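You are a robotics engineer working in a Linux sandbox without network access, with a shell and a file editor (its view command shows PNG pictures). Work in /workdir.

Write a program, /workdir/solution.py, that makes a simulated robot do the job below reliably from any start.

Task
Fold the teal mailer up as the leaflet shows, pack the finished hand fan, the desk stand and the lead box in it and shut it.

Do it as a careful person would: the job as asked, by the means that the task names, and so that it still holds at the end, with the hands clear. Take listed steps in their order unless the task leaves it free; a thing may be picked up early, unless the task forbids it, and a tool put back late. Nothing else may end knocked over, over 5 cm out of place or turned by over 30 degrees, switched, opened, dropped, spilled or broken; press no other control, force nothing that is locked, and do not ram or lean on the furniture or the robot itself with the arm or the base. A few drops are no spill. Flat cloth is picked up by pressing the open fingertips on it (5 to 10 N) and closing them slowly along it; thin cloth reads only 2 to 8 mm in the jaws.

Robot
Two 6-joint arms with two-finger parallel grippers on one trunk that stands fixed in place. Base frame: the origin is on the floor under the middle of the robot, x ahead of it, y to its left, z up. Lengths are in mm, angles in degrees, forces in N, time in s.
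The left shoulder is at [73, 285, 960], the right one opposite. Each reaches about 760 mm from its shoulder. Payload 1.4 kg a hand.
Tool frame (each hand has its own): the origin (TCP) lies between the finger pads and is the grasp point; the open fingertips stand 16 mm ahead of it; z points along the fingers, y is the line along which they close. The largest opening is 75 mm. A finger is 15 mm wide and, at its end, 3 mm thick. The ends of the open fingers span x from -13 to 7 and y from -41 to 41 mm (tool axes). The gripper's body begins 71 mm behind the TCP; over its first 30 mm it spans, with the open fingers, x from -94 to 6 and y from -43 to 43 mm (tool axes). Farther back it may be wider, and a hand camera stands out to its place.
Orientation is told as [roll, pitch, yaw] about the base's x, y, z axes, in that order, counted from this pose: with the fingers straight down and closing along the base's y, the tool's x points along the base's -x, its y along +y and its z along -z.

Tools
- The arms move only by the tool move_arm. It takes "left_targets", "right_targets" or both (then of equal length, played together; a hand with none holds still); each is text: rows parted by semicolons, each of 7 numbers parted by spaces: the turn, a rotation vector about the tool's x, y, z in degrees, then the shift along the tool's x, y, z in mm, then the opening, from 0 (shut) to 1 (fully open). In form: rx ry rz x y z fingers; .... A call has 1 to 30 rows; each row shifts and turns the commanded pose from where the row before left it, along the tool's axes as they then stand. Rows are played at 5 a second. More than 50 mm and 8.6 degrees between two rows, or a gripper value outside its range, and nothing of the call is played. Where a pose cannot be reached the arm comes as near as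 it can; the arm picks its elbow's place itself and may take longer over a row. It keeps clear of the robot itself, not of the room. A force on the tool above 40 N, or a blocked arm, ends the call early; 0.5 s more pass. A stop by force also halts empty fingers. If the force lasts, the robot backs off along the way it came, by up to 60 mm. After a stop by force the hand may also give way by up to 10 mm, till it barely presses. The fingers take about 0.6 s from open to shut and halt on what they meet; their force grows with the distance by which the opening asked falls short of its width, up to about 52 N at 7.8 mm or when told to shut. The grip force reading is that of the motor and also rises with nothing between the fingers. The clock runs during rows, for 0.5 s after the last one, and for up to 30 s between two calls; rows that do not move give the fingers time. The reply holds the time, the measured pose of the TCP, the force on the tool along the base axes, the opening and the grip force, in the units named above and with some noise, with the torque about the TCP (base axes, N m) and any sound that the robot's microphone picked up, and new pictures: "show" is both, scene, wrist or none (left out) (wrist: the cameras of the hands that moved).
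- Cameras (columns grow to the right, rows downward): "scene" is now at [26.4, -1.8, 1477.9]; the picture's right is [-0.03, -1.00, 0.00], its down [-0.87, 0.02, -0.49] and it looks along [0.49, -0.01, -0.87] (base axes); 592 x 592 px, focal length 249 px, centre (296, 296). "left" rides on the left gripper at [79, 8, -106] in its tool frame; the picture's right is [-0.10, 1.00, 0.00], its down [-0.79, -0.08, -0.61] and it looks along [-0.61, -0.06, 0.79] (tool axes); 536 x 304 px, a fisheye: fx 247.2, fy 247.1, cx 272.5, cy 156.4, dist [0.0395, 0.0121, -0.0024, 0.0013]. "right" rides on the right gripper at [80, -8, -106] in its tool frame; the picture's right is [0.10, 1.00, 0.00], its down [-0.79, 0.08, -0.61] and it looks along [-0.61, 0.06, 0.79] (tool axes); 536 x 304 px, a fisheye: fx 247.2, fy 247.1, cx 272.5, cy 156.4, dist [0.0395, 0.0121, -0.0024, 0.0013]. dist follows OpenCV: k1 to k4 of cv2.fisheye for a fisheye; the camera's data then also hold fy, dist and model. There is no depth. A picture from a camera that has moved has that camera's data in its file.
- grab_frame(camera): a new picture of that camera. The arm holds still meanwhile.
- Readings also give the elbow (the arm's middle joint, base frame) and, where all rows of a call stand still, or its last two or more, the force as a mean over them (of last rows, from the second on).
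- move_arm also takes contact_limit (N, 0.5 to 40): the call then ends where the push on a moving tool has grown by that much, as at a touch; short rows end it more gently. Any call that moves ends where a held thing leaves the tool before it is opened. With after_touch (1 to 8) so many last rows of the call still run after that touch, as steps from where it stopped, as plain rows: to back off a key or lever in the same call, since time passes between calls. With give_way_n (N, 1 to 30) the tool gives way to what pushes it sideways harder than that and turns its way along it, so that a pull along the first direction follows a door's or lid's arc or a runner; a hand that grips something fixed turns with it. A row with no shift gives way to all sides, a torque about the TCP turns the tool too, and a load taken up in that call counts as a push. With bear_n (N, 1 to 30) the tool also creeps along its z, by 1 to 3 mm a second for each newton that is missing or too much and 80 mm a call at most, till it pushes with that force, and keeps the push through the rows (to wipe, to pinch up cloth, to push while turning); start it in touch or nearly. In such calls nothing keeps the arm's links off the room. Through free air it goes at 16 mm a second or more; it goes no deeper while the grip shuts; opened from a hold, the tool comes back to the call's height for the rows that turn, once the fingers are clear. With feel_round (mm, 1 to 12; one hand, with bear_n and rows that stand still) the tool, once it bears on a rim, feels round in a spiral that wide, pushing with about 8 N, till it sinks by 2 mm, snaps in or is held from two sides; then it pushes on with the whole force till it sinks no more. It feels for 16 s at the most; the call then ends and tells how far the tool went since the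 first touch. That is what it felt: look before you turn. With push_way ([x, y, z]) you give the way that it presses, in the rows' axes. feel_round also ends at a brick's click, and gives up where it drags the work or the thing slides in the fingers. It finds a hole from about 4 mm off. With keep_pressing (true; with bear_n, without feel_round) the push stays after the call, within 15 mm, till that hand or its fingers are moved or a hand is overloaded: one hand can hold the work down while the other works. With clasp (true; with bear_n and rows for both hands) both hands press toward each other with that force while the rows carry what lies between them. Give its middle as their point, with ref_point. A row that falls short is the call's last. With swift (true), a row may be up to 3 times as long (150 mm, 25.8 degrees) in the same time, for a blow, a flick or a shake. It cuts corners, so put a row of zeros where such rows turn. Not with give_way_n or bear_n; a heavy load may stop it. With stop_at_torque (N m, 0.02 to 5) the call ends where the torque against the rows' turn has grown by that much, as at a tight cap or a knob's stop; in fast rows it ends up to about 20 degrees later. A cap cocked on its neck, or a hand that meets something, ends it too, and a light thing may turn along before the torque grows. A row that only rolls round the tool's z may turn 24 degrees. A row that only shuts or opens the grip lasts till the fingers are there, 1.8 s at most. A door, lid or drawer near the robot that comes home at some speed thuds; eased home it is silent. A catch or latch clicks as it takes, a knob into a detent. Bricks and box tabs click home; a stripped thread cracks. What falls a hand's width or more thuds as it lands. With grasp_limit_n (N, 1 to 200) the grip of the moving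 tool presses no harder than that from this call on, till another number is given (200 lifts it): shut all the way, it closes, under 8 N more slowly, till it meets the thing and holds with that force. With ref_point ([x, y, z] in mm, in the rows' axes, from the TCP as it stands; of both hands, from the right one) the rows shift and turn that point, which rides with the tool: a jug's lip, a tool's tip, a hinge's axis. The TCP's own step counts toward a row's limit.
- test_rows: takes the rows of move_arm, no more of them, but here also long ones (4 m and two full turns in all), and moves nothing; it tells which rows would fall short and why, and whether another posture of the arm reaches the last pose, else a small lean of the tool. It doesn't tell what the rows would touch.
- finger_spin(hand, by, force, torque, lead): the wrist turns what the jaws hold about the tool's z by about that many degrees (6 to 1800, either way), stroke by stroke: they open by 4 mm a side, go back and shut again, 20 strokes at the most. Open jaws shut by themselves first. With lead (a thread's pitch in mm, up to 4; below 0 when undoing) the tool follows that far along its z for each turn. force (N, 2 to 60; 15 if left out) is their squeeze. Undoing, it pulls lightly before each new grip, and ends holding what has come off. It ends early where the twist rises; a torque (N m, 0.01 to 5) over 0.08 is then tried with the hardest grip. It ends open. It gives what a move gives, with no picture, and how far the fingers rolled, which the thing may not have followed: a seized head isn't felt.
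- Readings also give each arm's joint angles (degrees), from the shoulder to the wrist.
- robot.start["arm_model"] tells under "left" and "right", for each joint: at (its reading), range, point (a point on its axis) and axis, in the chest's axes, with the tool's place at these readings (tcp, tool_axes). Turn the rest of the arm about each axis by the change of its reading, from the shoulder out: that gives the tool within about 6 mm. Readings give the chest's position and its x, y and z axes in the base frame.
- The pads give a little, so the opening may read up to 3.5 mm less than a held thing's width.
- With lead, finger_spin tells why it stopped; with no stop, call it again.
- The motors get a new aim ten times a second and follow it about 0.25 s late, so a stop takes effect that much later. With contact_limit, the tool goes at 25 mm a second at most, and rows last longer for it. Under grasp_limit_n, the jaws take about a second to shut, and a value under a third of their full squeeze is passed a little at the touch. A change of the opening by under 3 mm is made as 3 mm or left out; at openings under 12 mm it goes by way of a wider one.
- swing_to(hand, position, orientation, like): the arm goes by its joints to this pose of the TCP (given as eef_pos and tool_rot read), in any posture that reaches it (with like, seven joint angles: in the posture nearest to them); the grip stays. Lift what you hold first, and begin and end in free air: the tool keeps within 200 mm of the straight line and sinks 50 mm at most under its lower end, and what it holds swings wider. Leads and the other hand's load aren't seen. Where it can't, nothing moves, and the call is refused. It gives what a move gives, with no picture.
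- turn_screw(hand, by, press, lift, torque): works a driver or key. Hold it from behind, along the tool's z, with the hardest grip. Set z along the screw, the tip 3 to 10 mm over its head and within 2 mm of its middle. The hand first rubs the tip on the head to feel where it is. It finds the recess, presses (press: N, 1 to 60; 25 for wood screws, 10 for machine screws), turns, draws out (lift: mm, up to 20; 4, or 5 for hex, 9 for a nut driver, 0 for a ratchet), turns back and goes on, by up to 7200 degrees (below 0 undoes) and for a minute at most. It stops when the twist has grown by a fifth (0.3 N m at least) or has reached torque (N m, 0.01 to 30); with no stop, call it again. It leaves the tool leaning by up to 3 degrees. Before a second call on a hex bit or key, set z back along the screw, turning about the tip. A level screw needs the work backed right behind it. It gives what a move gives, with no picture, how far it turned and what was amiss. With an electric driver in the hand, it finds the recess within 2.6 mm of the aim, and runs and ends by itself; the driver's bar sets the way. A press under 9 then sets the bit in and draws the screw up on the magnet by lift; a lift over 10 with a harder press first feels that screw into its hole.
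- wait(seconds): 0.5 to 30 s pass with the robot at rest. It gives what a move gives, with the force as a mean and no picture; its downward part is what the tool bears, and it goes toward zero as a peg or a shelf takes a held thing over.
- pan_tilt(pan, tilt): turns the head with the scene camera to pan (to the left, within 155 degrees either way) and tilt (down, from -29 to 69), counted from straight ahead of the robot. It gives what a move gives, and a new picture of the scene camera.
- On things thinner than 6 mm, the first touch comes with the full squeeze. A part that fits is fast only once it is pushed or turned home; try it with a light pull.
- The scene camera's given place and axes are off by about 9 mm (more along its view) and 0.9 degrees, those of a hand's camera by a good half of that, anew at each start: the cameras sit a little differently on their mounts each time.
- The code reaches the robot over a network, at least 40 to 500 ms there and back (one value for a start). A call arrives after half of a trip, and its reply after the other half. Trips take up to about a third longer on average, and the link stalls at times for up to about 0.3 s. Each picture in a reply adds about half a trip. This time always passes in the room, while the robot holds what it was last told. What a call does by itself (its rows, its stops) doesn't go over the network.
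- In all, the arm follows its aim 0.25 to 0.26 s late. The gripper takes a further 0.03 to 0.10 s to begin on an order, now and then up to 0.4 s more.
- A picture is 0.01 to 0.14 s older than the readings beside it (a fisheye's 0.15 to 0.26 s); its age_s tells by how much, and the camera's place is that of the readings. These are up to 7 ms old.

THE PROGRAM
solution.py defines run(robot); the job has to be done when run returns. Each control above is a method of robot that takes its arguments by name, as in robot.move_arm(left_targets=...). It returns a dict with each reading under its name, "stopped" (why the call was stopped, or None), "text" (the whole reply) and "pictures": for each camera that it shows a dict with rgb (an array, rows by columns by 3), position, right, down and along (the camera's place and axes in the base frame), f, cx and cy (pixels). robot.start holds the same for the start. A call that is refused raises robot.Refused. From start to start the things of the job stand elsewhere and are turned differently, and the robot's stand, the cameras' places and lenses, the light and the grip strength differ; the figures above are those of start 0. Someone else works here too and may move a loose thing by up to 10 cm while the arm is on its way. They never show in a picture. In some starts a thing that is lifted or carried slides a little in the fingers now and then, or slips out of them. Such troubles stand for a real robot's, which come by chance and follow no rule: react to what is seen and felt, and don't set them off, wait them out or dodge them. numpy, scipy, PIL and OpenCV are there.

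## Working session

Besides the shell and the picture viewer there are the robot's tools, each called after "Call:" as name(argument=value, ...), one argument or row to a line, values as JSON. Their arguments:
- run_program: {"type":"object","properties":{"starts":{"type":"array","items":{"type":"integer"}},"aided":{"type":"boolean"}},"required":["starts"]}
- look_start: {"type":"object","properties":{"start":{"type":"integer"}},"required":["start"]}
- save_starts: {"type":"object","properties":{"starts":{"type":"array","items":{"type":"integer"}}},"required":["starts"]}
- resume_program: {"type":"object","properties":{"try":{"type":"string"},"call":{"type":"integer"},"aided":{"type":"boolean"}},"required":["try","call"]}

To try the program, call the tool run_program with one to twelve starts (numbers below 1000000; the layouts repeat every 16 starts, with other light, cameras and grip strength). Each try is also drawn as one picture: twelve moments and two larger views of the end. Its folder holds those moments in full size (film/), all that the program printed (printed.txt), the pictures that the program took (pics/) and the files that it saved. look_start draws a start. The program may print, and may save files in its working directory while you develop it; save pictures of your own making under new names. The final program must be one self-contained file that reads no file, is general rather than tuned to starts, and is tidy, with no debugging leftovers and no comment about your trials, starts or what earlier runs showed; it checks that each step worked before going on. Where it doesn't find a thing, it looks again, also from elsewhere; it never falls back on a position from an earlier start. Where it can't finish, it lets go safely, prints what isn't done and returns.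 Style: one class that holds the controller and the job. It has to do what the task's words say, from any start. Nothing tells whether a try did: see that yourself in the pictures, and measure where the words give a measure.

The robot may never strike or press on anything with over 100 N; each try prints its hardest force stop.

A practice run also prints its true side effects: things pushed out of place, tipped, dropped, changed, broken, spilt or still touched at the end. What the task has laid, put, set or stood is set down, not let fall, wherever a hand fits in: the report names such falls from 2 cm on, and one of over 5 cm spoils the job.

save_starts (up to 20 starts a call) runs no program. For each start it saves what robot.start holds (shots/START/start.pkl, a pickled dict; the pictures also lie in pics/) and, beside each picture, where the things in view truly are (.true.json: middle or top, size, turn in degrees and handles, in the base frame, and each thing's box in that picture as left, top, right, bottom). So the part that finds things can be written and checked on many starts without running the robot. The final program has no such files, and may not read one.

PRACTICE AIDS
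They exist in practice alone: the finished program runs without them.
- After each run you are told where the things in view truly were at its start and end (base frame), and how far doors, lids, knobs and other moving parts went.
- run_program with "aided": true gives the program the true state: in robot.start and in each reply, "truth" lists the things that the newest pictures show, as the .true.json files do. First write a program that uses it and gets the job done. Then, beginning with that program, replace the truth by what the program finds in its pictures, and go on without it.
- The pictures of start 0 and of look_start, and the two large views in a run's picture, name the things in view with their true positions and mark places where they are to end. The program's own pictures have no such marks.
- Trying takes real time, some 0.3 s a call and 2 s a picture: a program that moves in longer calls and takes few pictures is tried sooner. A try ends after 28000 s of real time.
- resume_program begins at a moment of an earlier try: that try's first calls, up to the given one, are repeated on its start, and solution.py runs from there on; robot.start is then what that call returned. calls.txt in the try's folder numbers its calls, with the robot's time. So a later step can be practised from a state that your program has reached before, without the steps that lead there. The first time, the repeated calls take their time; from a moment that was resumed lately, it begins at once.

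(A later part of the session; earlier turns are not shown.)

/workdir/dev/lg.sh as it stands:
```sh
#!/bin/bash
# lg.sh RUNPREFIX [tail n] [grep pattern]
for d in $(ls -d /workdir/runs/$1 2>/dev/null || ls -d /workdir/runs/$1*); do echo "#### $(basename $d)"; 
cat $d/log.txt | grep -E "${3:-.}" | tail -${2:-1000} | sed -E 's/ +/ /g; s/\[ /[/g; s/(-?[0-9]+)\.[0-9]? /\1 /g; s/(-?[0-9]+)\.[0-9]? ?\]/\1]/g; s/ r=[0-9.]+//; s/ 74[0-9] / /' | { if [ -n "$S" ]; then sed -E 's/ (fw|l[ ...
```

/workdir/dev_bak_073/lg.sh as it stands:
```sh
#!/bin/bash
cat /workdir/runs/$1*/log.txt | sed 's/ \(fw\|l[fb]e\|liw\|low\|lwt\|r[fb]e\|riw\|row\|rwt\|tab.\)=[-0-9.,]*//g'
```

```bash
cd /workdir; dev/lg.sh 078_start10 1000 | grep -n -A14 'MARK cleared' | head -40; dev/lg.sh 078_start10 1000 'pinch:|holder|bw 60|regrip' | head; for s in 0 5 7; do dev/lg.sh 078_start$s 1000 ' pinch:|holder|bw 60|regrip|bw 79|wing again' | head -7; done
```

```text
32:== MARK cleared call 99 t 151.5
33-carried [391 100 -1]
34-carried [385 100 -0]
35- locate[108] d= [1 -0] -0 q 0.95 0.03 
36-[109 166s] slid: l [-22 199 112] e=[4 0 2] F=[0 -0 -1 ] o=0 | box 386 99 -3 0 
37-== MARK prepare call 109 t 166.4
38-[122 189s] pried: r [204 -91 60] e=[-1 60 35] F=[-0 0 0 ] o=75 | box 386 99 -3 0 rwing=9 
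39-[124 191s] left: r [209 -161 21] e=[3 7 0 ] F=[3 2 -1] o=75 | box 386 99 -3 0 rwing=9 
40-[130 202s] scooped: r [209 -133 41 ] e=[3 -2 8] F=[-5 -5 0] o=30 | box 386 99 -3 0 rwing=52 
41-[133 205s] pinch: r [213 -118 22 ] e=[7 -3 -0] F=[5 -0 -1] o=2 | box 386 99 -3 0 rwing=58 
42-[140 217s] holder: l [3 167 5] e=[-1 1 2] F=[-2 1 16] o=0 | box 384 108 -3 1 rwing=56 
43-[143 224s] bw 60: r [129 -117 136] e=[6 4 5] F=[1 1 -3] o=2 | box 375 106 750 -6 4 bw=41 lfe=2 low=2 l=16 rwing=31 
44-[147 230s] regrip: r [172 -116 100] e=[15 -7 8] F=[6 -1 0] o=2 | box 383 105 -3 0 bw=29 l=14 rwing=33 
45-[149 233s] bw 79: r [100 -122 140] e=[12 -2 7] F=[5 -2 4] o=2 | box 382 105 -3 0 l=18 rwing=6 
46-[151 235s] bw 110: r [34 -122 137] e=[14 -1 9] F=[3 -7 9] o=2 | box 382 105 -3 0 l=40 rwing=-4 
#### 078_start10
[133 205s] pinch: r [213 -118 22 ] e=[7 -3 -0] F=[5 -0 -1] o=2 | box 386 99 -3 0 rwing=58 
[140 217s] holder: l [3 167 5] e=[-1 1 2] F=[-2 1 16] o=0 | box 384 108 -3 1 rwing=56 
[143 224s] bw 60: r [129 -117 136] e=[6 4 5] F=[1 1 -3] o=2 | box 375 106 750 -6 4 bw=41 lfe=2 low=2 l=16 rwing=31 
[147 230s] regrip: r [172 -116 100] e=[15 -7 8] F=[6 -1 0] o=2 | box 383 105 -3 0 bw=29 l=14 rwing=33 
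[170 266s] front pinch: l [-45 58 123] e=[8 -3 11] F=[-1 -1 3] o=2 | box 326 123 799 -1 47 bw=46 fw=5 low=2 l=34 rwing=22 
#### 078_start0
[148 263s] pinch: l [216 121 40] e=[10 7 17] F=[2 5 8] o=2 | box 401 -49 -2 0 lwing=55 
[155 275s] holder: r [-0 -168 3] e=[-4 -2 0] F=[-3 -4 18 ] o=0 | box 396 -66 -2 0 lwing=55 
[158 283s] bw 60: l [123 125 129] e=[0 3 -2] F=[1 0 -0] o=2 | box 384 -61 2 4 lwing=32 l=20 rfe=4 row=4 
[162 288s] regrip: l [175 120 98] e=[17 10 6] F=[8 1 1] o=2 | box 398 -59 -2 1 bw=21 lwing=35 l=19 
[164 292s] bw 79: l [103 127 146] e=[15 6 13] F=[6 4 2] o=2 | box 396 -59 -2 3 lwing=8 l=16 row=2 rwt=2 
[184 326s] front pinch: r [-52 -61 110] e=[10 -0 8] F=[-2 -1 2] o=2 | box 374 -93 786 4 43 fw=9 lbe=-3 lwing=22 l=6 
#### 078_start5
[100 153s] pinch: r [212 -118 22] e=[5 -4 0] F=[-0 -1 -0] o=2 | box 388 38 2 0 rwing=58 
[107 165s] holder: l [4 169 5] e=[0 3 2] F=[-3 3 17] o=0 | box 387 42 3 1 rwing=56 
[110 173s] bw 60: r [127 -127 129] e=[3 -5 -1] F=[2 -0 1] o=2 | box 374 39 -2 3 bw=37 lfe=3 low=3 l=20 rwing=31 
[114 178s] regrip: r [160 -119 88] e=[3 -9 -3] F=[-2 -2 0] o=2 | box 384 37 1 2 bw=25 low=2 l=16 rwing=32 
[116 181s] bw 79: r [86 -125 127] e=[-1 -5 -5] F=[4 -2 1] o=2 | box 373 38 -3 1 l=16 
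[136 215s] front pinch: l [-53 52 115] e=[9 -8 13] F=[-0 -1 0] o=2 | box 349 47 788 2 41 bw=73 fw=12 rbe=-8 rwing=26 
#### 078_start7
[119 227s] pinch: r [211 -119 23] e=[5 -5 1] F=[-4 -3 1] o=2 | box 387 42 -2 0 rwing=58 
[126 241s] holder: l [4 168 6] e=[0 2 3] F=[-3 5 21] o=0 | box 385 48 -2 1 rwing=56 
[129 250s] bw 60: r [124 -120 139] e=[1 1 8 ] F=[2 -0 -1] o=2 | box 376 45 751 -5 4 bw=45 lfe=2 low=2 lwt=2 l=13 rwing=32 
[133 257s] regrip: r [166 -119 94] e=[8 -9 1] F=[3 -3 2] o=2 | box 390 41 0 1 bw=32 l=8 rwing=36 
[135 262s] bw 79: r [96 -123 137] e=[7 -3 4] F=[6 -1 1] o=2 | box 388 41 -1 3 low=2 l=6 rwing=6 
[155 303s] front pinch: l [-55 54 109] e=[12 -7 13] F=[-0 -1 -1] o=2 | box 364 65 784 0 40 fw=13 rbe=-9 rwing=25 
```

```bash
cd /workdir; for s in 0 5 7; do W=230 dev/lg.sh 078_start$s 1000 'over:|astride|closing|squeezed|pressed [0-9]|relaxed|click' | sed -E 's/ (l|r)wing=[-0-9]+//g' | head -14; done
```

```text
#### 078_start0
[247 419s] over: l [-30 95 69] e=[-7 -6 -8 ] F=[-1 0 1] o=75 | box 381 -42 0 0 fw=88 lbe=89 lfe=89 liw=11 low=86 lwt=94 l=5 
[250 421s] astride: l [-32 108 48] e=[-9 4 -7] F=[-0 -3 1] o=71 | box 381 -42 0 0 bw=86 fw=88 lbe=89 lfe=89 liw=46 low=88 lwt=88 
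[253 423s] closing: l [-24 105 26] e=[-2 -2 2] F=[-0 -0 6] o=16 | box 381 -43 0 0 bw=86 fw=88 lbe=91 lfe=90 liw=98 low=90 lwt=73 tabl=96.7,2.2
[255 425s] squeezed: l [-24 108 25] e=[-2 -1 1] F=[0 -2 4] o=8 | box 382 -43 0 0 bw=86 fw=88 lbe=90 lfe=90 liw=112 low=90 lwt=68 tabl=107.1,2.0
 # 258 heard: click, click
[259 430s] pressed 2: l [-21 107 24] e=[0 -2 -2] F=[0 -0 14] o=9 | box 382 -43 0 0 bw=87 fw=88 lbe=90 lfe=90 liw=100 low=90 lwt=80 tabl=107.2,0.7
[261 432s] relaxed: l [-24 108 25] e=[-3 1 1] F=[-1 1 7] o=8 | box 382 -43 0 0 bw=87 fw=89 lbe=90 lfe=90 liw=100 low=90 lwt=80 tabl=107.2,0.7
[264 435s] handed over: l [-18 105 25] e=[2 -3 -0] F=[2 -1 6] o=8 | box 379 -44 -1 0 fw=89 lbe=90 lfe=90 liw=100 low=90 lwt=80 tabl=107.2,0.7
[303 488s] over: r [-28 -97 71] e=[-5 4 -6] F=[-3 -1 1] o=75 | box 379 -41 -1 0 fw=89 lbe=90 lfe=90 liw=100 low=90 lwt=81 rbe=99 rfe=89 riw=12 row=84 rwt=92 tabl=107.2,0.5
[306 490s] astride: r [-29 -106 48] e=[-6 -1 -6] F=[0 1 3 ] o=71 | box 379 -41 -1 0 fw=89 lbe=90 lfe=90 liw=100 low=90 lwt=81 rbe=93 rfe=89 riw=52 row=87 rwt=80 tabl=107.2,0.5
[311 496s] closing: r [-27 -109 25] e=[-5 -1 1] F=[-5 -2 8] o=15 | box 380 -40 0 0 fw=89 lfe=90 liw=100 low=90 lwt=81 rbe=92 rfe=90 riw=102 row=90 rwt=71 tabl=107.2,0 tabr=98.8,2.1
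[313 498s] squeezed: r [-25 -111 25] e=[-3 -1 1] F=[0 1 5] o=8 | box 381 -39 0 0 fw=89 lfe=90 liw=100 low=90 lwt=81 rbe=90 rfe=90 riw=113 row=90 rwt=66 tabl=107.2,0 tabr=107.0,2.2
[317 502s] pressed 0: r [-23 -110 24 ] e=[-1 0 -3 ] F=[0 0 13] o=9 | box 381 -39 0 0 fw=89 lfe=90 liw=100 low=90 lwt=81 rbe=90 rfe=90 riw=106 row=90 rwt=74 tabl=107.2,0 tabr=107.0,1.4
#### 078_start5
[199 302s] over: r [-29 -95 72] e=[-6 6 -5] F=[-2 -1 1] o=74 | box 368 50 1 0 bw=84 fw=90 rbe=90 rfe=90 riw=17 row=90 rwt=81 
[202 304s] astride: r [-29 -110 47] e=[-6 -5 -7] F=[1 4 2] o=71 | box 368 50 1 0 bw=85 fw=90 rbe=90 rfe=90 riw=41 row=90 rwt=92 
[205 306s] closing: r [-25 -108 23] e=[-3 -0 -0] F=[0 0 4] o=17 | box 368 50 1 0 bw=86 fw=90 rbe=90 rfe=90 riw=98 row=89 rwt=74 tabr=97.4,2.2
[207 308s] squeezed: r [-24 -111 22] e=[-2 -1 -1] F=[1 1 3] o=8 | box 368 50 1 0 bw=86 fw=90 rbe=90 rfe=90 riw=112 row=90 rwt=68 tabr=107.2,2.0
[211 312s] pressed 0: r [-23 -109 20] e=[-1 0 -6] F=[0 2 11] o=9 | box 368 50 1 0 bw=86 fw=90 rbe=90 rfe=90 riw=106 row=90 rwt=74 tabr=107.1,1.3
[213 314s] relaxed: r [-25 -109 22] e=[-1 -0 2] F=[-0 -0 8] o=8 | box 368 50 1 0 bw=86 fw=90 rbe=90 rfe=90 riw=106 row=90 rwt=74 tabr=107.1,1.3
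[216 317s] handed over: r [-23 -108 21] e=[1 2 -0] F=[1 -0 3] o=8 | box 368 50 1 0 fw=90 rbe=90 rfe=90 riw=106 row=90 rwt=75 tabr=107.1,1.3
[253 365s] over: l [-21 90 78] e=[2 -11 0] F=[-1 -0 2 ] o=75 | box 369 49 -1 0 fw=84 lbe=99 lfe=90 liw=12 low=90 lwt=80 rbe=90 rfe=90 riw=105 row=90 rwt=75 tabr=107.2,1.2
[256 367s] astride: l [-23 107 55] e=[-1 2 -0] F=[0 -1 3] o=71 | box 369 49 -1 0 fw=84 lbe=90 lfe=89 liw=49 low=87 lwt=79 rbe=90 rfe=90 riw=105 row=90 rwt=75 tabr=107.2,1.2
[259 369s] closing: l [-20 105 28] e=[1 -2 4] F=[-0 -1 4] o=17 | box 370 48 -1 0 fw=84 lbe=92 lfe=91 liw=96 low=90 lwt=74 rbe=90 rfe=90 riw=105 row=90 rwt=75 tabl=95.2,2 tabr=107.2,1.2
[261 371s] squeezed: l [-20 108 27] e=[2 -1 3] F=[-0 -2 3] o=8 | box 370 48 -1 0 fw=84 lbe=90 lfe=90 liw=112 low=90 lwt=68 rbe=90 rfe=90 riw=105 row=90 rwt=75 tabl=107.1,2 tabr=107.1,1.2
[265 375s] pressed 0: l [-17 107 26] e=[4 -2 -0] F=[1 -1 11] o=9 | box 370 48 -1 0 fw=84 lbe=90 lfe=90 liw=112 low=90 lwt=68 rbe=90 rfe=90 riw=105 row=90 rwt=75 tabl=107.1,2 tabr=107.2,1.2
[267 377s] relaxed: l [-20 108 27] e=[-2 1 0] F=[-1 -0 -0] o=8 | box 370 48 -1 0 fw=84 lbe=90 lfe=90 liw=112 low=90 lwt=68 rbe=90 rfe=90 riw=105 row=90 rwt=75 tabl=107.1,2 tabr=107.2,1.2
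#### 078_start7
[216 414s] over: r [-26 -92 75 ] e=[-3 9 -2] F=[-2 -1 1] o=75 | box 377 46 1 0 fw=90 rbe=90 rfe=90 riw=11 row=80 rwt=91 
[219 417s] astride: r [-26 -105 57] e=[-3 -1 1] F=[0 2 3] o=71 | box 377 46 1 0 bw=86 fw=90 rbe=90 rfe=90 riw=57 row=83 rwt=66 
[222 421s] closing: r [-24 -108 26] e=[-2 -0 2] F=[0 0 3] o=17 | box 378 47 1 0 bw=86 fw=90 rbe=90 rfe=91 riw=98 row=90 rwt=73 tabr=96.5,2.2
[224 424s] squeezed: r [-24 -111 26] e=[-2 -1 2] F=[1 2 3] o=8 | box 378 47 1 0 bw=86 fw=90 rbe=90 rfe=90 riw=113 row=90 rwt=67 tabr=107.0,2.2
[228 429s] pressed 0: r [-22 -108 24] e=[-0 1 -2] F=[0 0 14] o=9 | box 378 47 1 0 bw=86 fw=90 rbe=90 rfe=90 riw=102 row=90 rwt=78 tabr=107.1,0.9
[230 432s] relaxed: r [-24 -111 25] e=[-1 -2 1] F=[2 -0 3] o=8 | box 378 47 1 0 bw=86 fw=90 rbe=90 rfe=90 riw=102 row=90 rwt=79 tabr=107.1,0.8
[233 436s] handed over: r [-17 -108 25] e=[3 3 0 ] F=[1 1 6] o=8 | box 377 47 1 0 bw=86 fw=86 rbe=90 rfe=90 riw=102 row=90 rwt=79 tabr=107.2,0.8
[272 502s] over: l [-24 92 73] e=[-1 -9 -4] F=[-1 0 1] o=75 | box 377 45 1 0 fw=84 lbe=102 lfe=90 liw=14 low=90 lwt=83 rbe=90 rfe=90 riw=101 row=90 rwt=79 tabr=107.2,0.7
[275 505s] astride: l [-27 108 49] e=[-4 3 -5] F=[0 -1 1] o=71 | box 377 45 1 0 fw=84 lbe=89 lfe=89 liw=56 low=87 lwt=79 rbe=90 rfe=90 riw=101 row=90 rwt=79 tabr=107.2,0.7
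[278 509s] closing: l [-22 108 22] e=[-0 0 -1] F=[0 -0 3] o=17 | box 377 44 1 0 fw=84 lbe=90 lfe=90 liw=101 low=90 lwt=72 rbe=90 rfe=90 riw=101 row=90 rwt=79 tabl=98.5,2 tabr=107.1,0.7
[280 512s] squeezed: l [-22 110 22] e=[-0 0 -1] F=[1 -1 2] o=8 | box 377 44 0 0 fw=84 lbe=90 lfe=90 liw=113 low=90 lwt=66 rbe=90 rfe=90 riw=101 row=90 rwt=79 tabl=107.0,2 tabr=107.2,0.7
[284 517s] pressed 0: l [-20 109 21] e=[1 -0 -5] F=[2 -2 10] o=8 | box 377 44 0 0 fw=84 lbe=90 lfe=90 liw=113 low=90 lwt=67 rbe=90 rfe=90 riw=101 row=90 rwt=79 tabl=107.1,2 tabr=107.2,0.7
[286 520s] relaxed: l [-21 109 22] e=[-1 0 1] F=[-1 -0 5] o=8 | box 377 44 0 0 fw=84 lbe=90 lfe=90 liw=112 low=90 lwt=68 rbe=90 rfe=90 riw=101 row=90 rwt=79 tabl=107.1,2 tabr=107.2,0.7
```

```bash
cd /workdir; S=1 W=200 dev/lg.sh 078_start0 32 | sed -E 's/ (l|r)wing/ \1w/g'; S=1 dev/lg.sh 067_start0 30 | head -20
```

```text
#### 078_start0
 items {' fan': (127, 411, 22, -90, 0), 'tand': (40, 45, 16, 93, 0), ' box': (8, -59, 62, -90, 27)}
[373 583s] down: r [38 -42 18] e=[0 -0 0] F=[-3 -0 3] o=35 | box 392 -76 0 0 bw=89
[376 586s] away: r [-5 -43 108] e=[2 -1 1] F=[2 0 0] o=45 | box 395 -76 1 0 bw=89
 items {' fan': (135, 407, 22, -92, 0), 'tand': (40, 44, 16, 92, 0), ' box': (41, -49, 14, -91, 0)}
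 spot[379] hand fan left [523 334 -90] d= [-0 1] 0 q 0.72 0.02
 spot[381] hand fan left [522 335 -90] d= [-1 2] 0 q 0.65 0.03
[383 598s] shut: l [126 411 6 ] e=[0 1 -1 ] F=[-2 0 1 ] o=41 | box 395 -76 1 0
 locate[385] d= [3 -0] 0 q 0.82 0.05 
[391 607s] over: l [-13 3 88 ] e=[-3 5 -9 ] F=[-0 1 -2] o=41 | box 398 -79 0 0 bw=89 lw=5
 items {' fan': (-19, 12, 107, -88, 6), 'tand': (39, 46, 16, 92, 0), ' box': (42, -48, 14, -91, 0)}
[395 612s] down: l [-23 4 11] e=[-6 6 1] F=[-0 0 6] o=41 | box 396 -79 0 0 bw=89 lw=5
[398 615s] away: l [-20 6 82 ] e=[-5 8 -25 ] F=[-1 1 -1] o=44 | box 391 -78 1 0 bw=89 lw=5
 items {' fan': (-14, 8, 25, -87, 0), 'tand': (41, 45, 16, 92, 0), ' box': (43, -49, 14, -91, 0)}
== MARK pack_things call 399 t 618.4
 locate[400] d= [3 -0] 0 q 0.68 0.05 
[404 627s] side wall: r [-27 -111 40] e=[2 -1 0] F=[-0 0 1] o=8 | box 391 -78 1 0 bw=89 lw=5
 locate[407] d= [3 -1] -0 q 0.54 0.04 
[413 642s] flap: l [63 57 210] e=[1 -0 -5] F=[1 0 0] o=2 | box 438 -31 -2 0 bw=89 lw=5 l=-2 tf=4
[415 645s] flap (-10, 60): l [71 59 201 ] e=[3 1 -3] F=[-2 0 3] o=2 | box 438 -31 -2 0 bw=87 lw=5 l=-7 tf=60
[417 648s] flap (-22, 118): l [93 58 177] e=[6 0 -2] F=[-4 0 3] o=2 | box 439 -31 -2 0 bw=85 lw=5 l=-16 tf=119
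[419 653s] held: l [93 58 177 ] e=[6 0 -2] F=[-4 -0 4 ] o=2 | box 439 -31 -2 0 bw=85 lw=5 l=-16 tf=119
[421 656s] released: l [37 133 200] e=[4 0 -5] F=[1 -0 -1] o=34 | box 439 -31 -2 0 bw=89 lw=5 tf=69
 locate[424] d= [4 0] 0 q 0.63 0.05 flap=69-3
== MARK flap call 424 t 660.8
[429 673s] wings: l [62 135 141] e=[-1 0 -4] F=[0 1 0] o=2 | box 442 -31 -2 0 lw=2 rw=2 tf=69
 r [62 -136 144] e=[-1 -2 -2] F=[-4 -0 0] o=2.1
[433 682s] held: l [9 87 132] e=[-10 -18 -8] F=[0 -0 1] o=26 | box 440 3 -12 0 lw=57 rw=45 tf=69
 r [13 -95 138 ] e=[-6 10 -2] F=[0 -1 2 ] o=26.0
 locate[436] d= [4 0 ] -0 q 0.61 0.05 left_wing=47+4 right_wing=27+7 lid=-2+4
== MARK wings call 436 t 687.7
EXC RuntimeError('wings: right lid wing 27.1') ['run:1656', 'exp:1663', 'shut:1567', 'mark:1603']
== MARK end call 436 t 687.7
#### 067_start0
[371 546s] held: l [4 94 133] e=[-15 -12 -6] F=[0 2 1] o=26 | box 423 -33 2 0 lwing=106 rwing=101 tf=66
 r [10 -98 131] e=[-9 8 -9] F=[-0 -2 1] o=26.9
[373 548s] off: l [25 173 160 ] e=[-6 -4 -1] F=[-0 -0 -1] o=45 | box 425 -33 2 0 lwing=59 rwing=56 tf=66
 r [38 -183 164] e=[6 -4 2] F=[0 1 -2] o=44.9
[376 551s] up: l [25 261 185] e=[-6 -8 0] F=[-3 -1 -0] o=52 | box 425 -33 2 0 lwing=59 rwing=56 tf=66
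 r [33 -267 187 ] e=[2 -1 1] F=[-3 1 -0] o=52.9
[378 556s] near: l [26 160 157] e=[-6 -5 7] F=[-4 0 -0] o=55 | box 425 -33 2 0 lwing=59 l=-2 rwing=56 tf=66
 r [31 -169 148] e=[-1 -4 -1 ] F=[-4 1 -0] o=55.9
[381 560s] in: l [20 84 161] e=[-9 -17 12 ] F=[-4 2 0] o=55 | box 425 -33 2 0 lwing=115 rwing=109 tf=66
 r [27 -93 152 ] e=[-2 8 2] F=[-4 -1 -0] o=55.9
[383 562s] 20: l [-15 84 148] e=[-21 -17 13] F=[2 2 0] o=39 | box 400 -32 4 0 lwing=127 l=8 rwing=114 tf=66
 r [-4 -90 139] e=[-10 11 4] F=[2 -2 0] o=39.3
[386 564s] 42: l [-42 82 118] e=[-27 -19 9] F=[2 0 0] o=39 | box 398 -32 4 0 lwing=131 l=30 rwing=117 tf=66
 r [-28 -89 112] e=[-13 11 4] F=[1 -3 1] o=39.3
[389 566s] 58: l [-53 82 88] e=[-30 -20 4] F=[1 -0 0] o=39 | box 398 -32 4 0 lwing=129 l=50 rwing=116 tf=66
 r [-37 -89 86] e=[-13 13 2 ] F=[1 -2 1] o=39.4
== MARK end call 389 t 566.4
```

```bash
cd /workdir; grep -l -i -E "other arm|meet" runs/*/log.txt | head -20; grep -h -i -E "other arm|meet" runs/*/log.txt | cut -c1-260 | head -8; for r in 064 065 066; do S=1 W=170 dev/lg.sh ${r}_start0 14 | sed -E 's/ (l|r)wing/ \1w/g'; done
```

```text
runs/009_start0/log.txt
runs/009_start10/log.txt
runs/009_start15/log.txt
runs/009_start5/log.txt
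runs/013_start4/log.txt
runs/014_start4/log.txt
runs/074_start6/log.txt
runs/076_start3/log.txt
runs/077_start14/log.txt
  # 46 move_arm TEXT None ['right hand out of reach, approached as far as the arm can: row 2 (row 2: the arm would meet the other arm; short by 2.0 mm and 3.0 degrees)']
  # 47 move_arm TEXT None ['right hand out of reach, approached as far as the arm can: row 1 (row 1: the arm would meet the other arm; short by 8.0 mm and 6.0 degrees)']
  # 48 move_arm TEXT None ['left hand out of reach, approached as far as the arm can: row 8 (row 8: the arm would meet the other arm; short by 18.0 mm and 0.0 degrees)', 'the right forearm leant on something, up to 7 N']
  # 46 move_arm TEXT None ['right hand out of reach, approached as far as the arm can: row 4 (row 4: the arm would meet the other arm; short by 2.0 mm and 3.0 degrees)']
  # 47 move_arm TEXT None ['right hand out of reach, approached as far as the arm can: row 1 (row 1: the arm would meet the other arm; short by 6.0 mm and 4.0 degrees)']
  # 48 move_arm TEXT None ['right hand out of reach, approached as far as the arm can: row 1 (row 1: the arm would meet the other arm; short by 29.0 mm and 2.0 degrees)']
  # 43 move_arm TEXT None ['left hand out of reach, approached as far as the arm can: row 5 (row 5: the arm would meet the other arm; short by 5.0 mm and 1.0 degrees)']
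  # 44 move_arm TEXT None ['right hand out of reach, approached as far as the arm can: row 1 (row 1: the arm would meet the other arm; short by 10.0 mm and 1.0 degrees)']
#### 064_start0
[341 504s] released: l [-6 152 156] e=[-8 -3 -5] F=[1 -0 0 ] o=26 | box 380 -37 2 0 lw=46 rw=47
[343 507s] beside: l [48 139 159] e=[-5 -4 4] F=[-1 0 -0] o=0 | box 380 -37 2 0 bw=89 lw=46 rw=47
[345 510s] pushed: l [13 100 160] e=[-4 0 10] F=[1 11 2] o=0 | box 338 -42 4 0 bw=90 lw=47 l=4 rw=47
[347 513s] lid 25: l [-10 99 135] e=[-3 0 5] F=[0 10 3] o=0 | box 326 -45 5 0 bw=91 lw=47 l=11 rw=47
[349 514s] lid 42: l [-26 98 112] e=[-4 -1 5] F=[-0 11 5] o=0 | box 307 -48 6 0 bw=91 lw=47 l=10 rw=47
[351 516s] lid 58: l [-35 97 86] e=[-6 -1 5 ] F=[0 10 4] o=0 | box 290 -50 6 0 bw=91 lw=46 l=5 rw=47
[354 522s] off: l [-36 124 92 ] e=[-7 -6 3] F=[-0 -1 -0] o=0 | box 268 -48 718 0 48 bw=91 lw=42 l=6 rw=43
[356 527s] later: r [-27 -132 87] e=[1 -1 -1] F=[-1 1 0] o=0 | box 268 -48 718 0 48 bw=91 lw=42 l=6 rw=43
== MARK end call 356 t 526.8
#### 065_start0
[347 508s] flap (-10, 60): l [62 58 207] e=[-5 0 2] F=[-1 0 2] o=2 | box 430 -31 2 0 bw=87 l=-4 tf=56
[349 510s] flap (-22, 118): l [83 58 182] e=[-3 0 2] F=[-5 1 3] o=2 | box 431 -31 2 0 bw=85 l=-13 tf=114
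[351 515s] held: l [83 58 181] e=[-3 0 2] F=[-4 -0 3] o=2 | box 431 -31 2 0 bw=85 l=-13 tf=115
[353 519s] released: l [22 127 202] e=[-10 -4 -3] F=[2 -0 -2] o=34 | box 431 -31 2 0 bw=89 tf=67
[356 523s] free: r [-49 -201 131] e=[0 -1 1] F=[1 1 -0] o=26 | box 431 -31 2 0 tf=67
[361 535s] wings: l [56 127 152] e=[-5 -7 6] F=[-3 -0 -0] o=2 | box 429 -33 3 0 bw=90 rw=4 tf=66
[363 538s] folded: l [28 114 151] e=[0 -0 7] F=[-1 2 1] o=2 | box 424 -30 1 0 bw=89 lw=67 rw=67 tf=66
[365 541s] opened: l [-23 61 140] e=[-19 -22 4] F=[-2 0 0] o=45 | box 420 14 1 0 bw=90 lw=52 rw=69 tf=66
[367 543s] turned: l [-25 68 144] e=[-8 -22 15] F=[-2 0 0] o=45 | box 420 15 1 0 lw=52 rw=68 tf=64
[369 545s] lid 34: l [-45 71 120] e=[-15 -22 8] F=[1 0 -0] o=45 | box 420 15 1 0 lw=52 rw=47 tf=64
[371 547s] lid 58: l [-57 70 89] e=[-13 -23 12] F=[0 -0 1] o=45 | box 420 15 1 0 bw=90 lw=52 rw=47 tf=64
[374 553s] off: l [-51 127 83] e=[-9 -6 0] F=[1 -1 -0] o=45 | box 420 15 1 0 bw=90 lw=52 rw=47
[376 558s] later: r [-40 -135 83] e=[2 -1 0] F=[-0 1 -1] o=44 | box 420 15 1 0 bw=90 lw=52 rw=47
== MARK end call 376 t 557.9
#### 066_start0
[366 540s] t 0.25: l [18 111 140 ] e=[-4 0 -2] F=[1 2 1] o=17 | box 423 -33 2 0 bw=91 lw=85 l=3 rw=82 tf=66
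 r [21 -113 137] e=[-1 -3 -4] F=[-0 -3 2] o=17.6
[369 542s] t 0.5: l [12 102 137] e=[-7 -4 -2] F=[0 3 1] o=26 | box 423 -33 2 0 lw=106 l=2 rw=99 tf=66
 r [15 -103 135] e=[-4 3 -4] F=[-0 -1 1] o=26.9
[372 543s] t 0.75: l [-5 80 134] e=[-22 -22 -4] F=[-1 -0 2 ] o=35 | box 422 0 3 0 lw=54 rw=79 tf=66
 r [7 -87 134] e=[-9 15 -4] F=[-2 -0 1] o=35.2
[375 545s] t 1.0: l [-1 75 141] e=[-16 -23 4] F=[-1 1 1] o=45 | box 420 8 2 0 lw=54 rw=75 tf=66
 r [8 -83 136] e=[-6 14 -0] F=[-2 -1 0] o=45.4
== MARK end call 375 t 545.0
```

```bash
cd /workdir; cat dev/mk.py; cat dev/sim.py | head -70; cat dev/tk.py | head -20
```

```text
#!/usr/bin/env python3
# mk.py exp.py [run_dir call]  -> builds a development solution.py
import sys,pickle,base64,glob
src=''.join(open(f).read() for f in sorted(glob.glob('/workdir/dev/g[0-8].py')))+open('/workdir/dev/dbg.py').read()+'\n'+open('/workdir/dev/'+sys.argv[1]).read()
if len(sys.argv)>2:
    run=sorted(glob.glob(f'/workdir/runs/{sys.argv[2]}*'))[0]
    sn=pickle.load(open(run+'/rec.pkl','rb'))['snaps']; n=int(sys.argv[3]) if len(sys.argv)>3 else max(sn)
    src+='\nSTATE=%r\n'%base64.b64encode(sn[n]).decode(); print(run.split('/')[-1],'call',n)
open('/workdir/solution.py','w').write(src); compile(src,'s','exec')
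import sys,glob,json,pickle
exec(''.join(open(f).read() for f in sorted(glob.glob('/workdir/dev/g[0-8].py'))))
from scipy.spatial import ConvexHull,cKDTree
np.set_printoptions(precision=1,suppress=True,linewidth=200)
def boxv(x,y,z): return np.array([[a,b,c] for a in x for b in y for c in z],float)
def cyl(a,b,r,n=12):
    a=vec(*a);b=vec(*b);d=unit(b-a);u=unit(np.cross(d,[.3,.5,.8]));v=np.cross(d,u)
    return np.array([e+r*(u*np.cos(t)+v*np.sin(t)) for e in(a,b) for t in np.arange(n)*2*np.pi/n])
def frames(hand,q):
    s=SIDE[hand]
    pts=np.array([[60,0,960],[80,0,960],[80,0,1224],[325,0,1284],[399,0,1284],[399,0,1284]],float)+300*s*Y
    axes=np.array([-s*Z,Y,Y,Y,s*Z,-s*X]);T=from_rotvec(axes*(q-vec(0,0,90,0,90,0))[:,None]);R=np.eye(3);p=np.zeros(3);out=[]
    for i in range(6):
        p,R=R@(pts[i]-T[i]@pts[i])+p,R@T[i]; out.append((p+R@(300*s*Y),R))
    return out
def handparts(hand,g):
    o=37.5*g; P={}
    for sg,n in ((1,'f+'),(-1,'f-')):
        a=np.array([[7,0,16],[-7,0,16],[7,3,16],[-7,3,16],[8,0,-18],[8,12,-18],[-35,0,-22],[-35,11,-22],[10,0,-52],[10,24,-52],[-50,0,-52],[-50,24,-52]],float)
        b=np.array([[-35,0,-22],[-35,11,-22],[-58,0,-38],[-58,22,-38],[-95,0,-50],[-95,34,-50],[-95,0,-66],[-95,34,-66],[10,0,-52],[10,24,-52],[10,0,-62],[10,24,-62]],float)
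        for v,m in ((a,n),(b,n+'root')): P[m]=(v+[0,o,0])*[1,sg,1]
    P['plate']=boxv((-94,6),(-43,43),(-85,-62)); P['block']=boxv((-94,-70),(-15,15),(-106,-85))
    P['motor']=cyl((-44,0,-85),(-44,0,-195),29)
    y=8*SIDE[hand]; P['rod']=boxv((-20,85),(y-5,y+5),(-125,-115))
    P['cam']=(boxv((-14,14),(-14,14),(-22,2))@turn(Y,-37.5).T)+[79,y,-106]
    return P
def parts(hand,p,R,g):
    P={k:v@R.T+p for k,v in handparts(hand,g).items()}
    q=inverse(hand,p,R)
    if q is None: return P
    F=frames(hand,q); tr=lambda v,i:v@F[i][1].T+F[i][0]
    P['m5']=tr(cyl((399,0,1284+33),(399,0,1284+88),30),3)
    P['l4']=tr(np.vstack([cyl((325,-33,1284),(325,33,1284),32),boxv((360,375),(-25,25),(1284,1284+70))]),3)
    P['fore']=tr(np.vstack([boxv((130,),(-33,33),(1248,1320)),boxv((300,),(-27,27),(1258,1312))]),2)
    P['elbow']=tr(np.vstack([cyl((80,-45,1224),(80,45,1224),42),boxv((100,140),(-40,40),(1250,1325))]),2)
    P['upper']=tr(boxv((50,110),(-33,33),(990,1200)),1)
    return P
def surface(v,d=5):
    H=ConvexHull(v);out=[]
    for t in v[H.simplices]:
        n=int(max(np.linalg.norm(t-np.roll(t,1,0),axis=1))/d)+1
        i,j=np.meshgrid(np.arange(n+1),np.arange(n+1));m=i+j<=n
        out.append(t[0]+np.outer(i[m]/n,t[1]-t[0])+np.outer(j[m]/n,t[2]-t[0]))
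    P=np.vstack(out); return P[np.unique(np.round(P/(d*.7)).astype(int),axis=0,return_index=True)[1]]
def gjk(A,B):
    "distance between convex vertex sets (0 when they overlap)"
    from scipy.optimize import nnls
    D=(A[:,None]-B[None]).reshape(-1,3); w,_=nnls(np.vstack([D.T,np.full(len(D),1e4)]),np.r_[0,0,0,1e4]); return np.linalg.norm(w@D)
def gap(P,Q,skip=()):
    best=(1e9,'','')
    c=[(np.linalg.norm(a.mean(0)-b.mean(0))-np.linalg.norm(a-a.mean(0),axis=1).max()-np.linalg.norm(b-b.mean(0),axis=1).max(),k,l) for k,a in P.items() for l,b in Q.items() if k not in skip and l not in skip and (k,l) not in skip]
    for lb,k,l in sorted(c):
        if lb>best[0]: break
        best=min(best,(round(float(gjk(P[k],Q[l])),1),k,l))
    return best
WING=[(133,101.7),(137.5,116),(147,131),(165,147.5),(185,158),(228,158),(249,101.7)]
def panels(a):
    "a: dict of hinge angles (fw bw lid tf, l/r + fe be ow wt iw lw) -> convex slabs in the box frame"
    out={}
    def hinge(T,pt,ax,name):
        R=turn(ax,a.get(name,0)); pt=vec(*pt,1.5); return (T[0]+T[1]@(pt-R@pt),T[1]@R)
    def put(n,T,poly): out[n]=np.array([[x,y,z] for z in(0,3) for x,y in poly],float)@T[1].T+T[0]
    I=(np.zeros(3),np.eye(3)); rc=lambda x0,x1,w:[(x0,-w),(x1,-w),(x1,w),(x0,w)]
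    put('base',I,rc(-64,64,113.3)); fw=hinge(I,(-64,0),Y,'fw');put('fw',fw,rc(-128.3,-64,109.8))
    bw=hinge(I,(64,0),-Y,'bw');put('bw',bw,rc(64,129,109.8)); lid=hinge(bw,(129,0),-Y,'lid');put('lid',lid,rc(129,253.7,101.7))
    put('tf',hinge(lid,(253.7,0),-Y,'tf'),[(253.7,-98),(297,-98),(308,-93),(312,-83),(312,83),(308,93),(297,98),(253.7,98)])
    for s,n in((1,'l'),(-1,'r')):
        m=lambda P,sx=1:[(x*sx,y*s) for x,y in P]; ear=[(67,109.8),(125.8,109.8),(125.8,144),(112,170),(70,170),(67,167)]
        put(n+'fe',hinge(fw,(0,s*109.8),s*X,n+'fe'),m(ear,-1)); put(n+'be',hinge(bw,(0,s*109.8),s*X,n+'be'),m(ear))
        ow=hinge(I,(0,s*113.3),s*X,n+'ow');put(n+'ow',ow,m([(-65.5,113.3),(65.5,113.3),(65.5,178.3),(-65.5,178.3)]))
exec(open('/workdir/dev/sim.py').read())
import time
L=pickle.load(open('/workdir/dev/layouts.pkl','rb'))
EDGE={}
class P(MailerJob):
    def __init__(s): s.awkward=set(); s.angles={}
for n in range(16):
    edge=[290,240,140,190,190,240,140,240,190,190,240,190,240,190,140,190][n]; right=-[500,345,450,350,425,395,450,400,355,355,300,400,445,300,450,450][n]
    s=P(); s.origin=vec(*L[n]['o'],TABLE); s.yaw=L[n]['yaw']; s.far=edge+505; s.work=vec(385,(-45 if right+400<-30 else np.clip(right+400,45,100)),TABLE)
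    G=GROUND; s.free=(G[...,0]>edge)&(G[...,1]>right)&(G[...,1]<right+850)&((G[...,0]<s.far)|(np.abs(G[...,1]-right-425)>200))&(G[...,0]<edge+650)
    s.places={k.replace('finished ',''):(vec(*v[0][:2],TABLE),turn(Z,v[2])) for k,v in L[n]['items'].items()}
    out=f'{n} e{edge:.0f} y{s.work[1]:.0f}: '; t=time.time()
    for _ in range(6):
        names=[m for m in SHAPES if (footprint(s.thing(m))&s.in_the_way(m)).sum()>3]
        if not names: break
        for m in names:
            pl=s.parking(m)
            if pl: s.places[m]=pl[1]; out+=f'{m[:1]}{pl[0]}>{pl[1][0][:2].astype(int)}/{to_rotvec(pl[1][1])[2]:.0f} '; break
        else: out+=f'FAIL {names} '; break
    s.origin,s.yaw,s.angles=s.work,0,{f'{h}_{k}':90 for h in HANDS for k in('outer','top','inner','front_ear','back_ear')}|dict(front=90,back=90)
```

```bash
cd /workdir; cat dev/g6.py; cat dev/g4.py
```

```text
    # ------------------------------------------------------------------ finding

    def classify(self, picture):
        """Tell bare table, teal card and lilac apart by their colours against the table's.

        For the last two, each pixel gets its share of that colour, and whether that share tells anything.
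        """
        rgb = cv2.GaussianBlur(picture['rgb'].astype(np.float32), (0, 0), 0.7)
        r, g, b = np.moveaxis(rgb / self.table_colour[picture['name']], -1, 0)
        red, blue = (r - g) / (r + g + 0.1), (b - g) / (b + g + 0.1)
        table = ((np.abs(red) < 0.04) | (rgb[..., 0] > 245) & (red < 0)) & (np.abs(blue) < 0.045) & (g > 0.3)
        card = (red < -0.22) & (blue < 0.145)
        lilac = (red + blue > 0.15) & (red > -0.06) & (red < 0.09) & (g > 0.2)
        picture['table'] = table
        picture['card'] = np.clip(-red / 0.3 - 0.1, 0, 1), table | card | grown(table, 2) & grown(card, 2)
        rest = table | card
        share = np.clip(np.where(grown(card, 2), 1 + red / 0.3, blue / 0.15 - 0.15), 0, 1)
        picture['lilac'] = np.where(rest, 0, np.where(lilac, 1, share)), rest | lilac | grown(rest, 2) & grown(lilac, 2)

    @staticmethod
    def ground_map(picture, mask, height=0.0):
        return np.nan_to_num(sample(mask.astype(np.float32), project(picture, *picture['view'], GROUND + height * Z))) > 0.5

    @staticmethod
    def covered(picture, solids):
        return paint([project(picture, *picture['view'], solid) for solid in solids], picture['table'].shape) > 0

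    def mailer(self):
        return placed(folded(self.angles), self.origin, self.axes())

    def thing(self, name):
        return placed(SHAPES[name], *self.places[name])

    def locate(self, picture=None, **doubts):
        """Fit the mailer's place, and the angles of the creases that are named with their doubts, to a scene picture."""
        picture = picture or self.shot('scene')
        names = list({**{name: 0 for name, angle in self.angles.items() if angle}, **doubts})

        def solids(x):
            return placed(folded(dict(zip(names, x[3:]))), vec(*x[:2], TABLE), turn(Z, x[2]))

        guess = np.r_[self.origin[:2], self.yaw, [self.angles.get(name, 0) for name in names]]
        spread = np.r_[25, 25, 8, [doubts.get(name, 2.5) for name in names]]
        x, shown, belied = fit_shape(picture, 'card', solids, guess, spread, self.other_teal)
        self.origin, self.yaw = vec(*x[:2], TABLE), x[2]
        self.angles.update({name: angle for name, angle in zip(names, x[3:]) if name in doubts})
        self.located(shown, belied, doubts)
        return shown, belied

    def survey(self):
        """Map the free part of the table, choose where to fold, and find the three things."""
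        picture = self.shot('scene')
        blank = grown(self.covered(picture, self.mailer()), 3)
        self.other_teal = grown((picture['card'][0] > 0.3) & ~blank, 2) & ~blank
        bare = self.ground_map(picture, picture['table'] | blank | grown(picture['lilac'][0] > 0.5, 3))
        _, parts = cv2.connectedComponents(grown(grown(grown(bare, 2), -6), 4).astype(np.uint8))
        row, column = ((self.origin - GROUND[0, 0])[:2] / CELL).astype(int)
        self.free = parts == parts[row, column]
        xs, ys = GROUND[:, 0, 0], GROUND[0, :, 1]
        taken = self.free[np.abs(xs - self.origin[0] - 80) < 100].mean(0) < 0.8
        y = ys[taken & (ys < self.origin[1])].max(initial=-700) + 400
        self.first, y = ('left', -45) if y < -30 else ('right', np.clip(y, 45, 100))
        taken = self.free[:, np.abs(ys - y) < 110].mean(1) < 0.8
        self.far = xs[taken & (xs > self.origin[0])].min(initial=1000)
        self.work = vec(385, y, TABLE)
        self.debug('survey', self.work, self.far)
        for name in SHAPES:
            if not self.spot(name, picture, self.free):
                self.search(name)
        if self.brightness(picture, STAND) > self.brightness(picture, LEAD_BOX):
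            self.places[STAND], self.places[LEAD_BOX] = self.places[LEAD_BOX], self.places[STAND]
            for name in (STAND, LEAD_BOX):
                self.refit(name, picture)

    def brightness(self, picture, name):
        return picture['bright'][self.covered(picture, self.thing(name))].mean()

    def others(self, name):
        return [solid for other in self.places if other != name for solid in self.thing(other)]

    def refit(self, name, picture, *guesses):
        """Fit a thing's place to a picture; tells whether it is there."""
        def pose(x):
            return vec(*x[:2], TABLE), turn(Z, x[2])

        ignore = grown(self.covered(picture, self.others(name)), 2 if picture['name'] == 'scene' else 8)
        fits = [fit_shape(picture, 'lilac', lambda x: placed(SHAPES[name], *pose(x)), np.r_[place[:2], to_rotvec(axes)[2]],
                          vec(12, 12, 15), ignore) for place, axes in guesses or [self.places[name]]]
        x, shown, belied = min(fits, key=lambda fit: fit[2] / (fit[1] + 0.1))
        self.spotted(name, picture, x, shown, belied)
        if shown < 0.3 or belied > 0.45 * shown:
            return False
        self.places[name] = pose(x)
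        return True

    def spot(self, name, picture, region):
        """Look for a thing anywhere in a region of the table."""
        lilac = (picture['lilac'][0] > 0.5) & ~grown(self.covered(picture, self.others(name)), 3)
        score, place, yaw = best_match(self.ground_map(picture, lilac, 18) & region, SHAPES[name], range(-180, 180, 10))
        return score > 0.3 and self.refit(name, picture, (place, turn(Z, yaw)), (place, turn(Z, yaw + 180)))

    def search(self, name):
        """Look for a thing with the arms out of the view, and then with the hands' cameras."""
        self.rise(*HANDS)
        self.park(*HANDS)
        region = grown(self.free, 12)
        if self.spot(name, self.shot('scene'), region):
            return
        for hand in (TAKER[name], OTHER[TAKER[name]]):
            for x, y in ((330, 400), (330, 200)):
                self.move(**{hand: [(vec(x, y * SIDE[hand], 1010), DOWN), ()]}, step=45)
                if self.spot(name, self.shot(hand), region):
                    return
            self.park(hand)
        raise Failed(f'the {name} was not found')

    def rise(self, *hands):
        """Take hands straight up, out of what stands on the table."""
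        self.move(**{hand: [(np.maximum(p, (-999, -999, TABLE + 170)), R, None, np.zeros(3))]
                     for hand in hands for p, R in [self.goal[hand]]}, step=35)

    # ------------------------------------------------------------------ the things

    def travel(self, hand, *points, **options):
        """Go through waypoints in straight lines, turning the hand the way that its joints allow."""
        way, (p0, R0) = [], self.goal[hand]
        for p, R, *rest in points:
            q0, q1 = self.joints_for(hand, p0, R0), self.joints_for(hand, p, R)
            if abs(q1[5] - q0[5]) > 70:
                way += [(p0 + t * (p - p0), forward(hand, q0 + t * (q1 - q0))[1], *rest) for t in (1 / 3, 2 / 3)]
            way.append((p, R, *rest))
            p0, R0 = p, R
        return self.move(**{hand: way}, **{'step': 35, **options})

    @staticmethod
    def grasp(name, flip, pitch, roll):
        """The TCP's pose in a thing's own frame; the fan's x points to the end of its handle."""
        R = turn(X, roll) @ turn(Z, 180 * flip) @ turn(Y, pitch) @ DOWN
        along = max(2, -8 + 38 * math.tan(math.radians(38 + pitch if flip else -pitch))) if name == FAN else 0
        return vec(along, 0, 7 + 22 * abs(sind(roll))) - 16 * R[:, 2], R

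    def reaches(self, name, way, place, axes):
        """Whether the arm gets to a thing that lies so, with this way (flip, pitch, roll) of holding it."""
        p, R = self.grasp(name, *way)
        p, R = place + axes @ p, axes @ R
        x, _, z = (p + HAND_CORNERS @ R.T).T
        if (name, way) in self.awkward or z.min() < TABLE + 24 or (x < np.interp(z, *BODY)).any():
            return False
        return min(slack(TAKER[name], p + up * Z, R) for up in (0, 60)) > 6

    def packing_grasp(self, name, place, axes):
        """The way to hold a thing that lies so for laying it in the box; None where the arm cannot."""
        pitch = 0 if name == FAN else -20
        return next((way for way in ((0, pitch, 0), (1, pitch, 0)) if self.reaches(name, way, place, axes)), None)

    def take(self, name, way):
        """Pick a thing up; where that fails, its place is known anew."""
        def above(back, up=0):
            (place, axes), (p, R) = self.places[name], self.grasp(name, *way)
            return place + axes @ (p - back * R[:, 2] + up * Z), axes @ R

        def stayed(limit):
            place, axes = self.places[name]
            return (self.refit(name, self.shot(hand)) and np.linalg.norm(self.places[name][0] - place) < limit
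                    and np.linalg.norm(to_rotvec(self.places[name][1] @ axes.T)) < limit)

        hand, opening, hover = TAKER[name], (WIDTH[name] + 28) / 75, above(60, 20)
        reply = self.travel(hand, (*hover, 1.0, np.zeros(3)), hover)
        if not reply['stopped'] and stayed(25):
            p, R = above(0)
            reply = self.move(**{hand: [(*above(45, 5), opening), (p, R)]}, step=10, contact_limit=12)
            if not reply['stopped'] and stayed(11):
                self.settle(hand)
                self.move(**{hand: [(p, R, 0)] * 5}, grasp_limit_n=SQUEEZE[name])
                self.note_step('shut', hand)
                self.carried = name, *way
                if self.holds(name) and self.bear(name, (p + LIFT * Z, R), step=12):
                    return True
                self.carried = None
                self.move(**{hand: [(p, R, opening)] * 3})
            self.move(**{hand: [hover]}, step=20)
        if 'out of reach' in reply['text']:
            self.awkward.add((name, way))
        self.search(name)
        return False

    def holds(self, name):
        return -6 < self.reading[TAKER[name] + '_opening'] - WIDTH[name] < 8

    def bear(self, name, *points, **options):
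        """Carry a thing through waypoints; tells whether it is still in the hand."""
        reply = self.travel(TAKER[name], *points, **options)
        return self.holds(name) and 'left the tool' not in (reply['stopped'] or '')

    def in_the_way(self, name):
        """The map of where a thing would hinder the mailer or the hands that slide and fold it."""
        if 'left_inner' in self.angles:
            return grown(footprint(self.mailer()), 16)
        swept = placed(folded({}), self.work, np.eye(3))
        for t in np.linspace(0, 1, 7):
            swept += placed(folded({}), self.origin + t * (self.flat_place() - self.origin), turn(Z, self.yaw * (1 - t)))
        hands = [block(-400, 85, -430, 430), block(0, 300, -245, 245)] if name == FAN else [block(-400, 80, -372, 372), block(0, 300, -200, 200)]
        return footprint(placed(hands, self.work, np.eye(3))) | grown(footprint(swept), 4)

    def flat_place(self):
        """Where the blank has room while its lid still lies on the table."""
        return np.minimum(self.work, (self.far - 326, 999, TABLE))

    def parking(self, name):
        """A way to hold a thing, and a pose out of the way to which that takes it and from which it can be packed."""
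        taken = grown(self.in_the_way(name), 3) | ~grown(self.free, -4) | grown(footprint(self.others(name)), 8)
        folded_up = 'left_inner' in self.angles
        best, spots = np.linalg.norm(GROUND - (450, 320 * SIDE[TAKER[name]], TABLE), axis=-1), []
        for yaw in range(-180, 180, 15):
            room = cv2.filter2D(taken.astype(np.float32), -1, stencil(SHAPES[name], yaw)) < 0.5
            far = np.where(room, best, np.inf)
            spot = GROUND.reshape(-1, 3)[far.argmin()], turn(Z, yaw)
            way = self.packing_grasp(name, *spot)
            if room.any() and (way or not folded_up):
                spots.append((far.min() + 25 * abs(sind(yaw)) + (40 * way[0] * (name == FAN) if way else 1000), yaw, spot))
        spots = [spot for _, _, spot in sorted(spots)]
        ways = sorted(itertools.product((0, 1), range(-50, 51, 5), range(-25, 26, 5)),
                      key=lambda way: 12 * way[0] * (name == FAN) + abs(way[1] + 5) + 1.5 * abs(way[2]))
        return next(((way, spot) for way in ways if self.reaches(name, way, *self.places[name])
                     for spot in spots if self.reaches(name, way, *spot)), None)

    def set_aside(self, name):
        """Move a thing out of the way, turned so that it is easy to take from there; tells whether there was room."""
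        plan = self.parking(name)
        if plan is None:
            return False
        hand, (way, (place, axes)) = TAKER[name], plan
        self.debug('aside', name, way, self.places[name][0], place, round(to_rotvec(axes)[2]))
        if not self.take(name, way):
            return True
        p, R = self.grasp(name, *way)
        p, R = place + axes @ p, axes @ R
        arrived = self.bear(name, (p + LIFT * Z, R), step=28)
        arrived = arrived and self.bear(name, (p + 12 * Z, R), step=12) and self.bear(name, (p - Z, R, 0, -1.5 * Z), step=5)
        self.carried, self.places[name] = None, (place, axes)
        if arrived:
            self.move(**{hand: [(p, R, (WIDTH[name] + 28) / 75, np.zeros(3))] * 3 + [(p - 60 * R[:, 2] + 20 * Z, R, 1), ()]}, step=20)
        if not (arrived and self.refit(name, self.shot(hand))):
            self.search(name)
        self.note_step('aside', hand)
        return True

    def clear_room(self):
        """Set aside the things that lie where the mailer is to be folded."""
        for _ in range(12):
            names = [name for name in SHAPES if (footprint(self.thing(name)) & self.in_the_way(name)).sum() > 3]
            if not names:
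                return
            if not any(self.set_aside(name) for name in names):
                break
        raise Failed('there is no room to fold the mailer')

    def carrying(self, point, axes, opening=0.0, push=(0, 0, 0)):
        """The waypoint that has the carried thing at this pose of the box frame."""
        p, R = self.grasp(*self.carried)
        return self.at(point + axes @ p, axes @ R, opening, push, (0, 0, 0))

    def lay_small(self, name, y):
        """Lay a small thing along the back wall; the hand leans to keep clear of the lid."""
        hand, way = TAKER[name], self.carrying
        level = turn(Z, 90 + 180 * self.carried[1])
        tilted = turn(Y, -28) @ level
        if not self.bear(name, way(vec(-10, -270, 45), level), way(vec(-15, -190, 90), turn(Y, -15) @ level),
                         way(vec(-10, y, 90), tilted), way(vec(14, y, 60), tilted)):
            return False
        self.settle(hand)
        self.note_step('over', hand, cam=1)
        self.items()
        self.bear(name, way(vec(39, y, 26), tilted), step=12)
        self.bear(name, way(vec(41, y, 12), tilted, push=-1.5 * Z), step=5)
        self.note_step('down', hand, cam=1)
        opening = (WIDTH[name] + 9) / 75
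        away = [way(vec(x, y, z), tilted, opening) for x, z in ((41, 13), (41, 13), (41, 13), (30, 40), (-5, 100))]
        self.carried = None
        self.move(**{hand: away}, step=16)
        self.places[name] = self.to_base((41, y, 0)), self.axes() @ level
        return True

    def lay_fan(self):
        """Lay the fan along the front wall."""
        hand, way = TAKER[FAN], self.carrying
        level = turn(Z, -90 + 180 * self.carried[1])
        if not self.bear(FAN, way(vec(-12, 310, 45), level), way(vec(-12, 240, 92), level), way(vec(-10, 0, 90), level)):
            return False
        self.settle(hand)
        self.note_step('over', hand, cam=1)
        self.items()
        self.bear(FAN, way(vec(-10, 0, 48), level), way(vec(-17, 0, 40), level), way(vec(-17, 0, 16), level), step=10)
        self.bear(FAN, way(vec(-17, 0, 3), level, push=-2 * Z), step=5)
        self.note_step('down', hand, cam=1)
        away = [way(vec(x, 0, z), level, 0.6) for x, z in ((-17, 4), (-17, 4), (-17, 4), (-15, 40), (-15, 100))]
        self.carried = None
        self.move(**{hand: away}, step=16)
        self.places[FAN] = self.to_base((-17, 0, 0)), self.axes() @ level
        return True

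    def pack(self, name, y=0):
        """Take a thing and lay it in the box."""
        for _ in range(8):
            way = self.packing_grasp(name, *self.places[name])
            if way is None:
                if not self.set_aside(name):
                    break
            elif self.take(name, way):
                self.locate()
                if self.lay_fan() if name == FAN else self.lay_small(name, y):
                    self.note_step('away', TAKER[name], cam=1)
                    self.go(TAKER[name], ((-20, 280, 130), (0, 10, 70)), step=35)
                    self.items()
                    self.packed.append(name)
                    return
                self.carried = None
                self.search(name)
        raise Failed(f'the {name} could not be packed')
```

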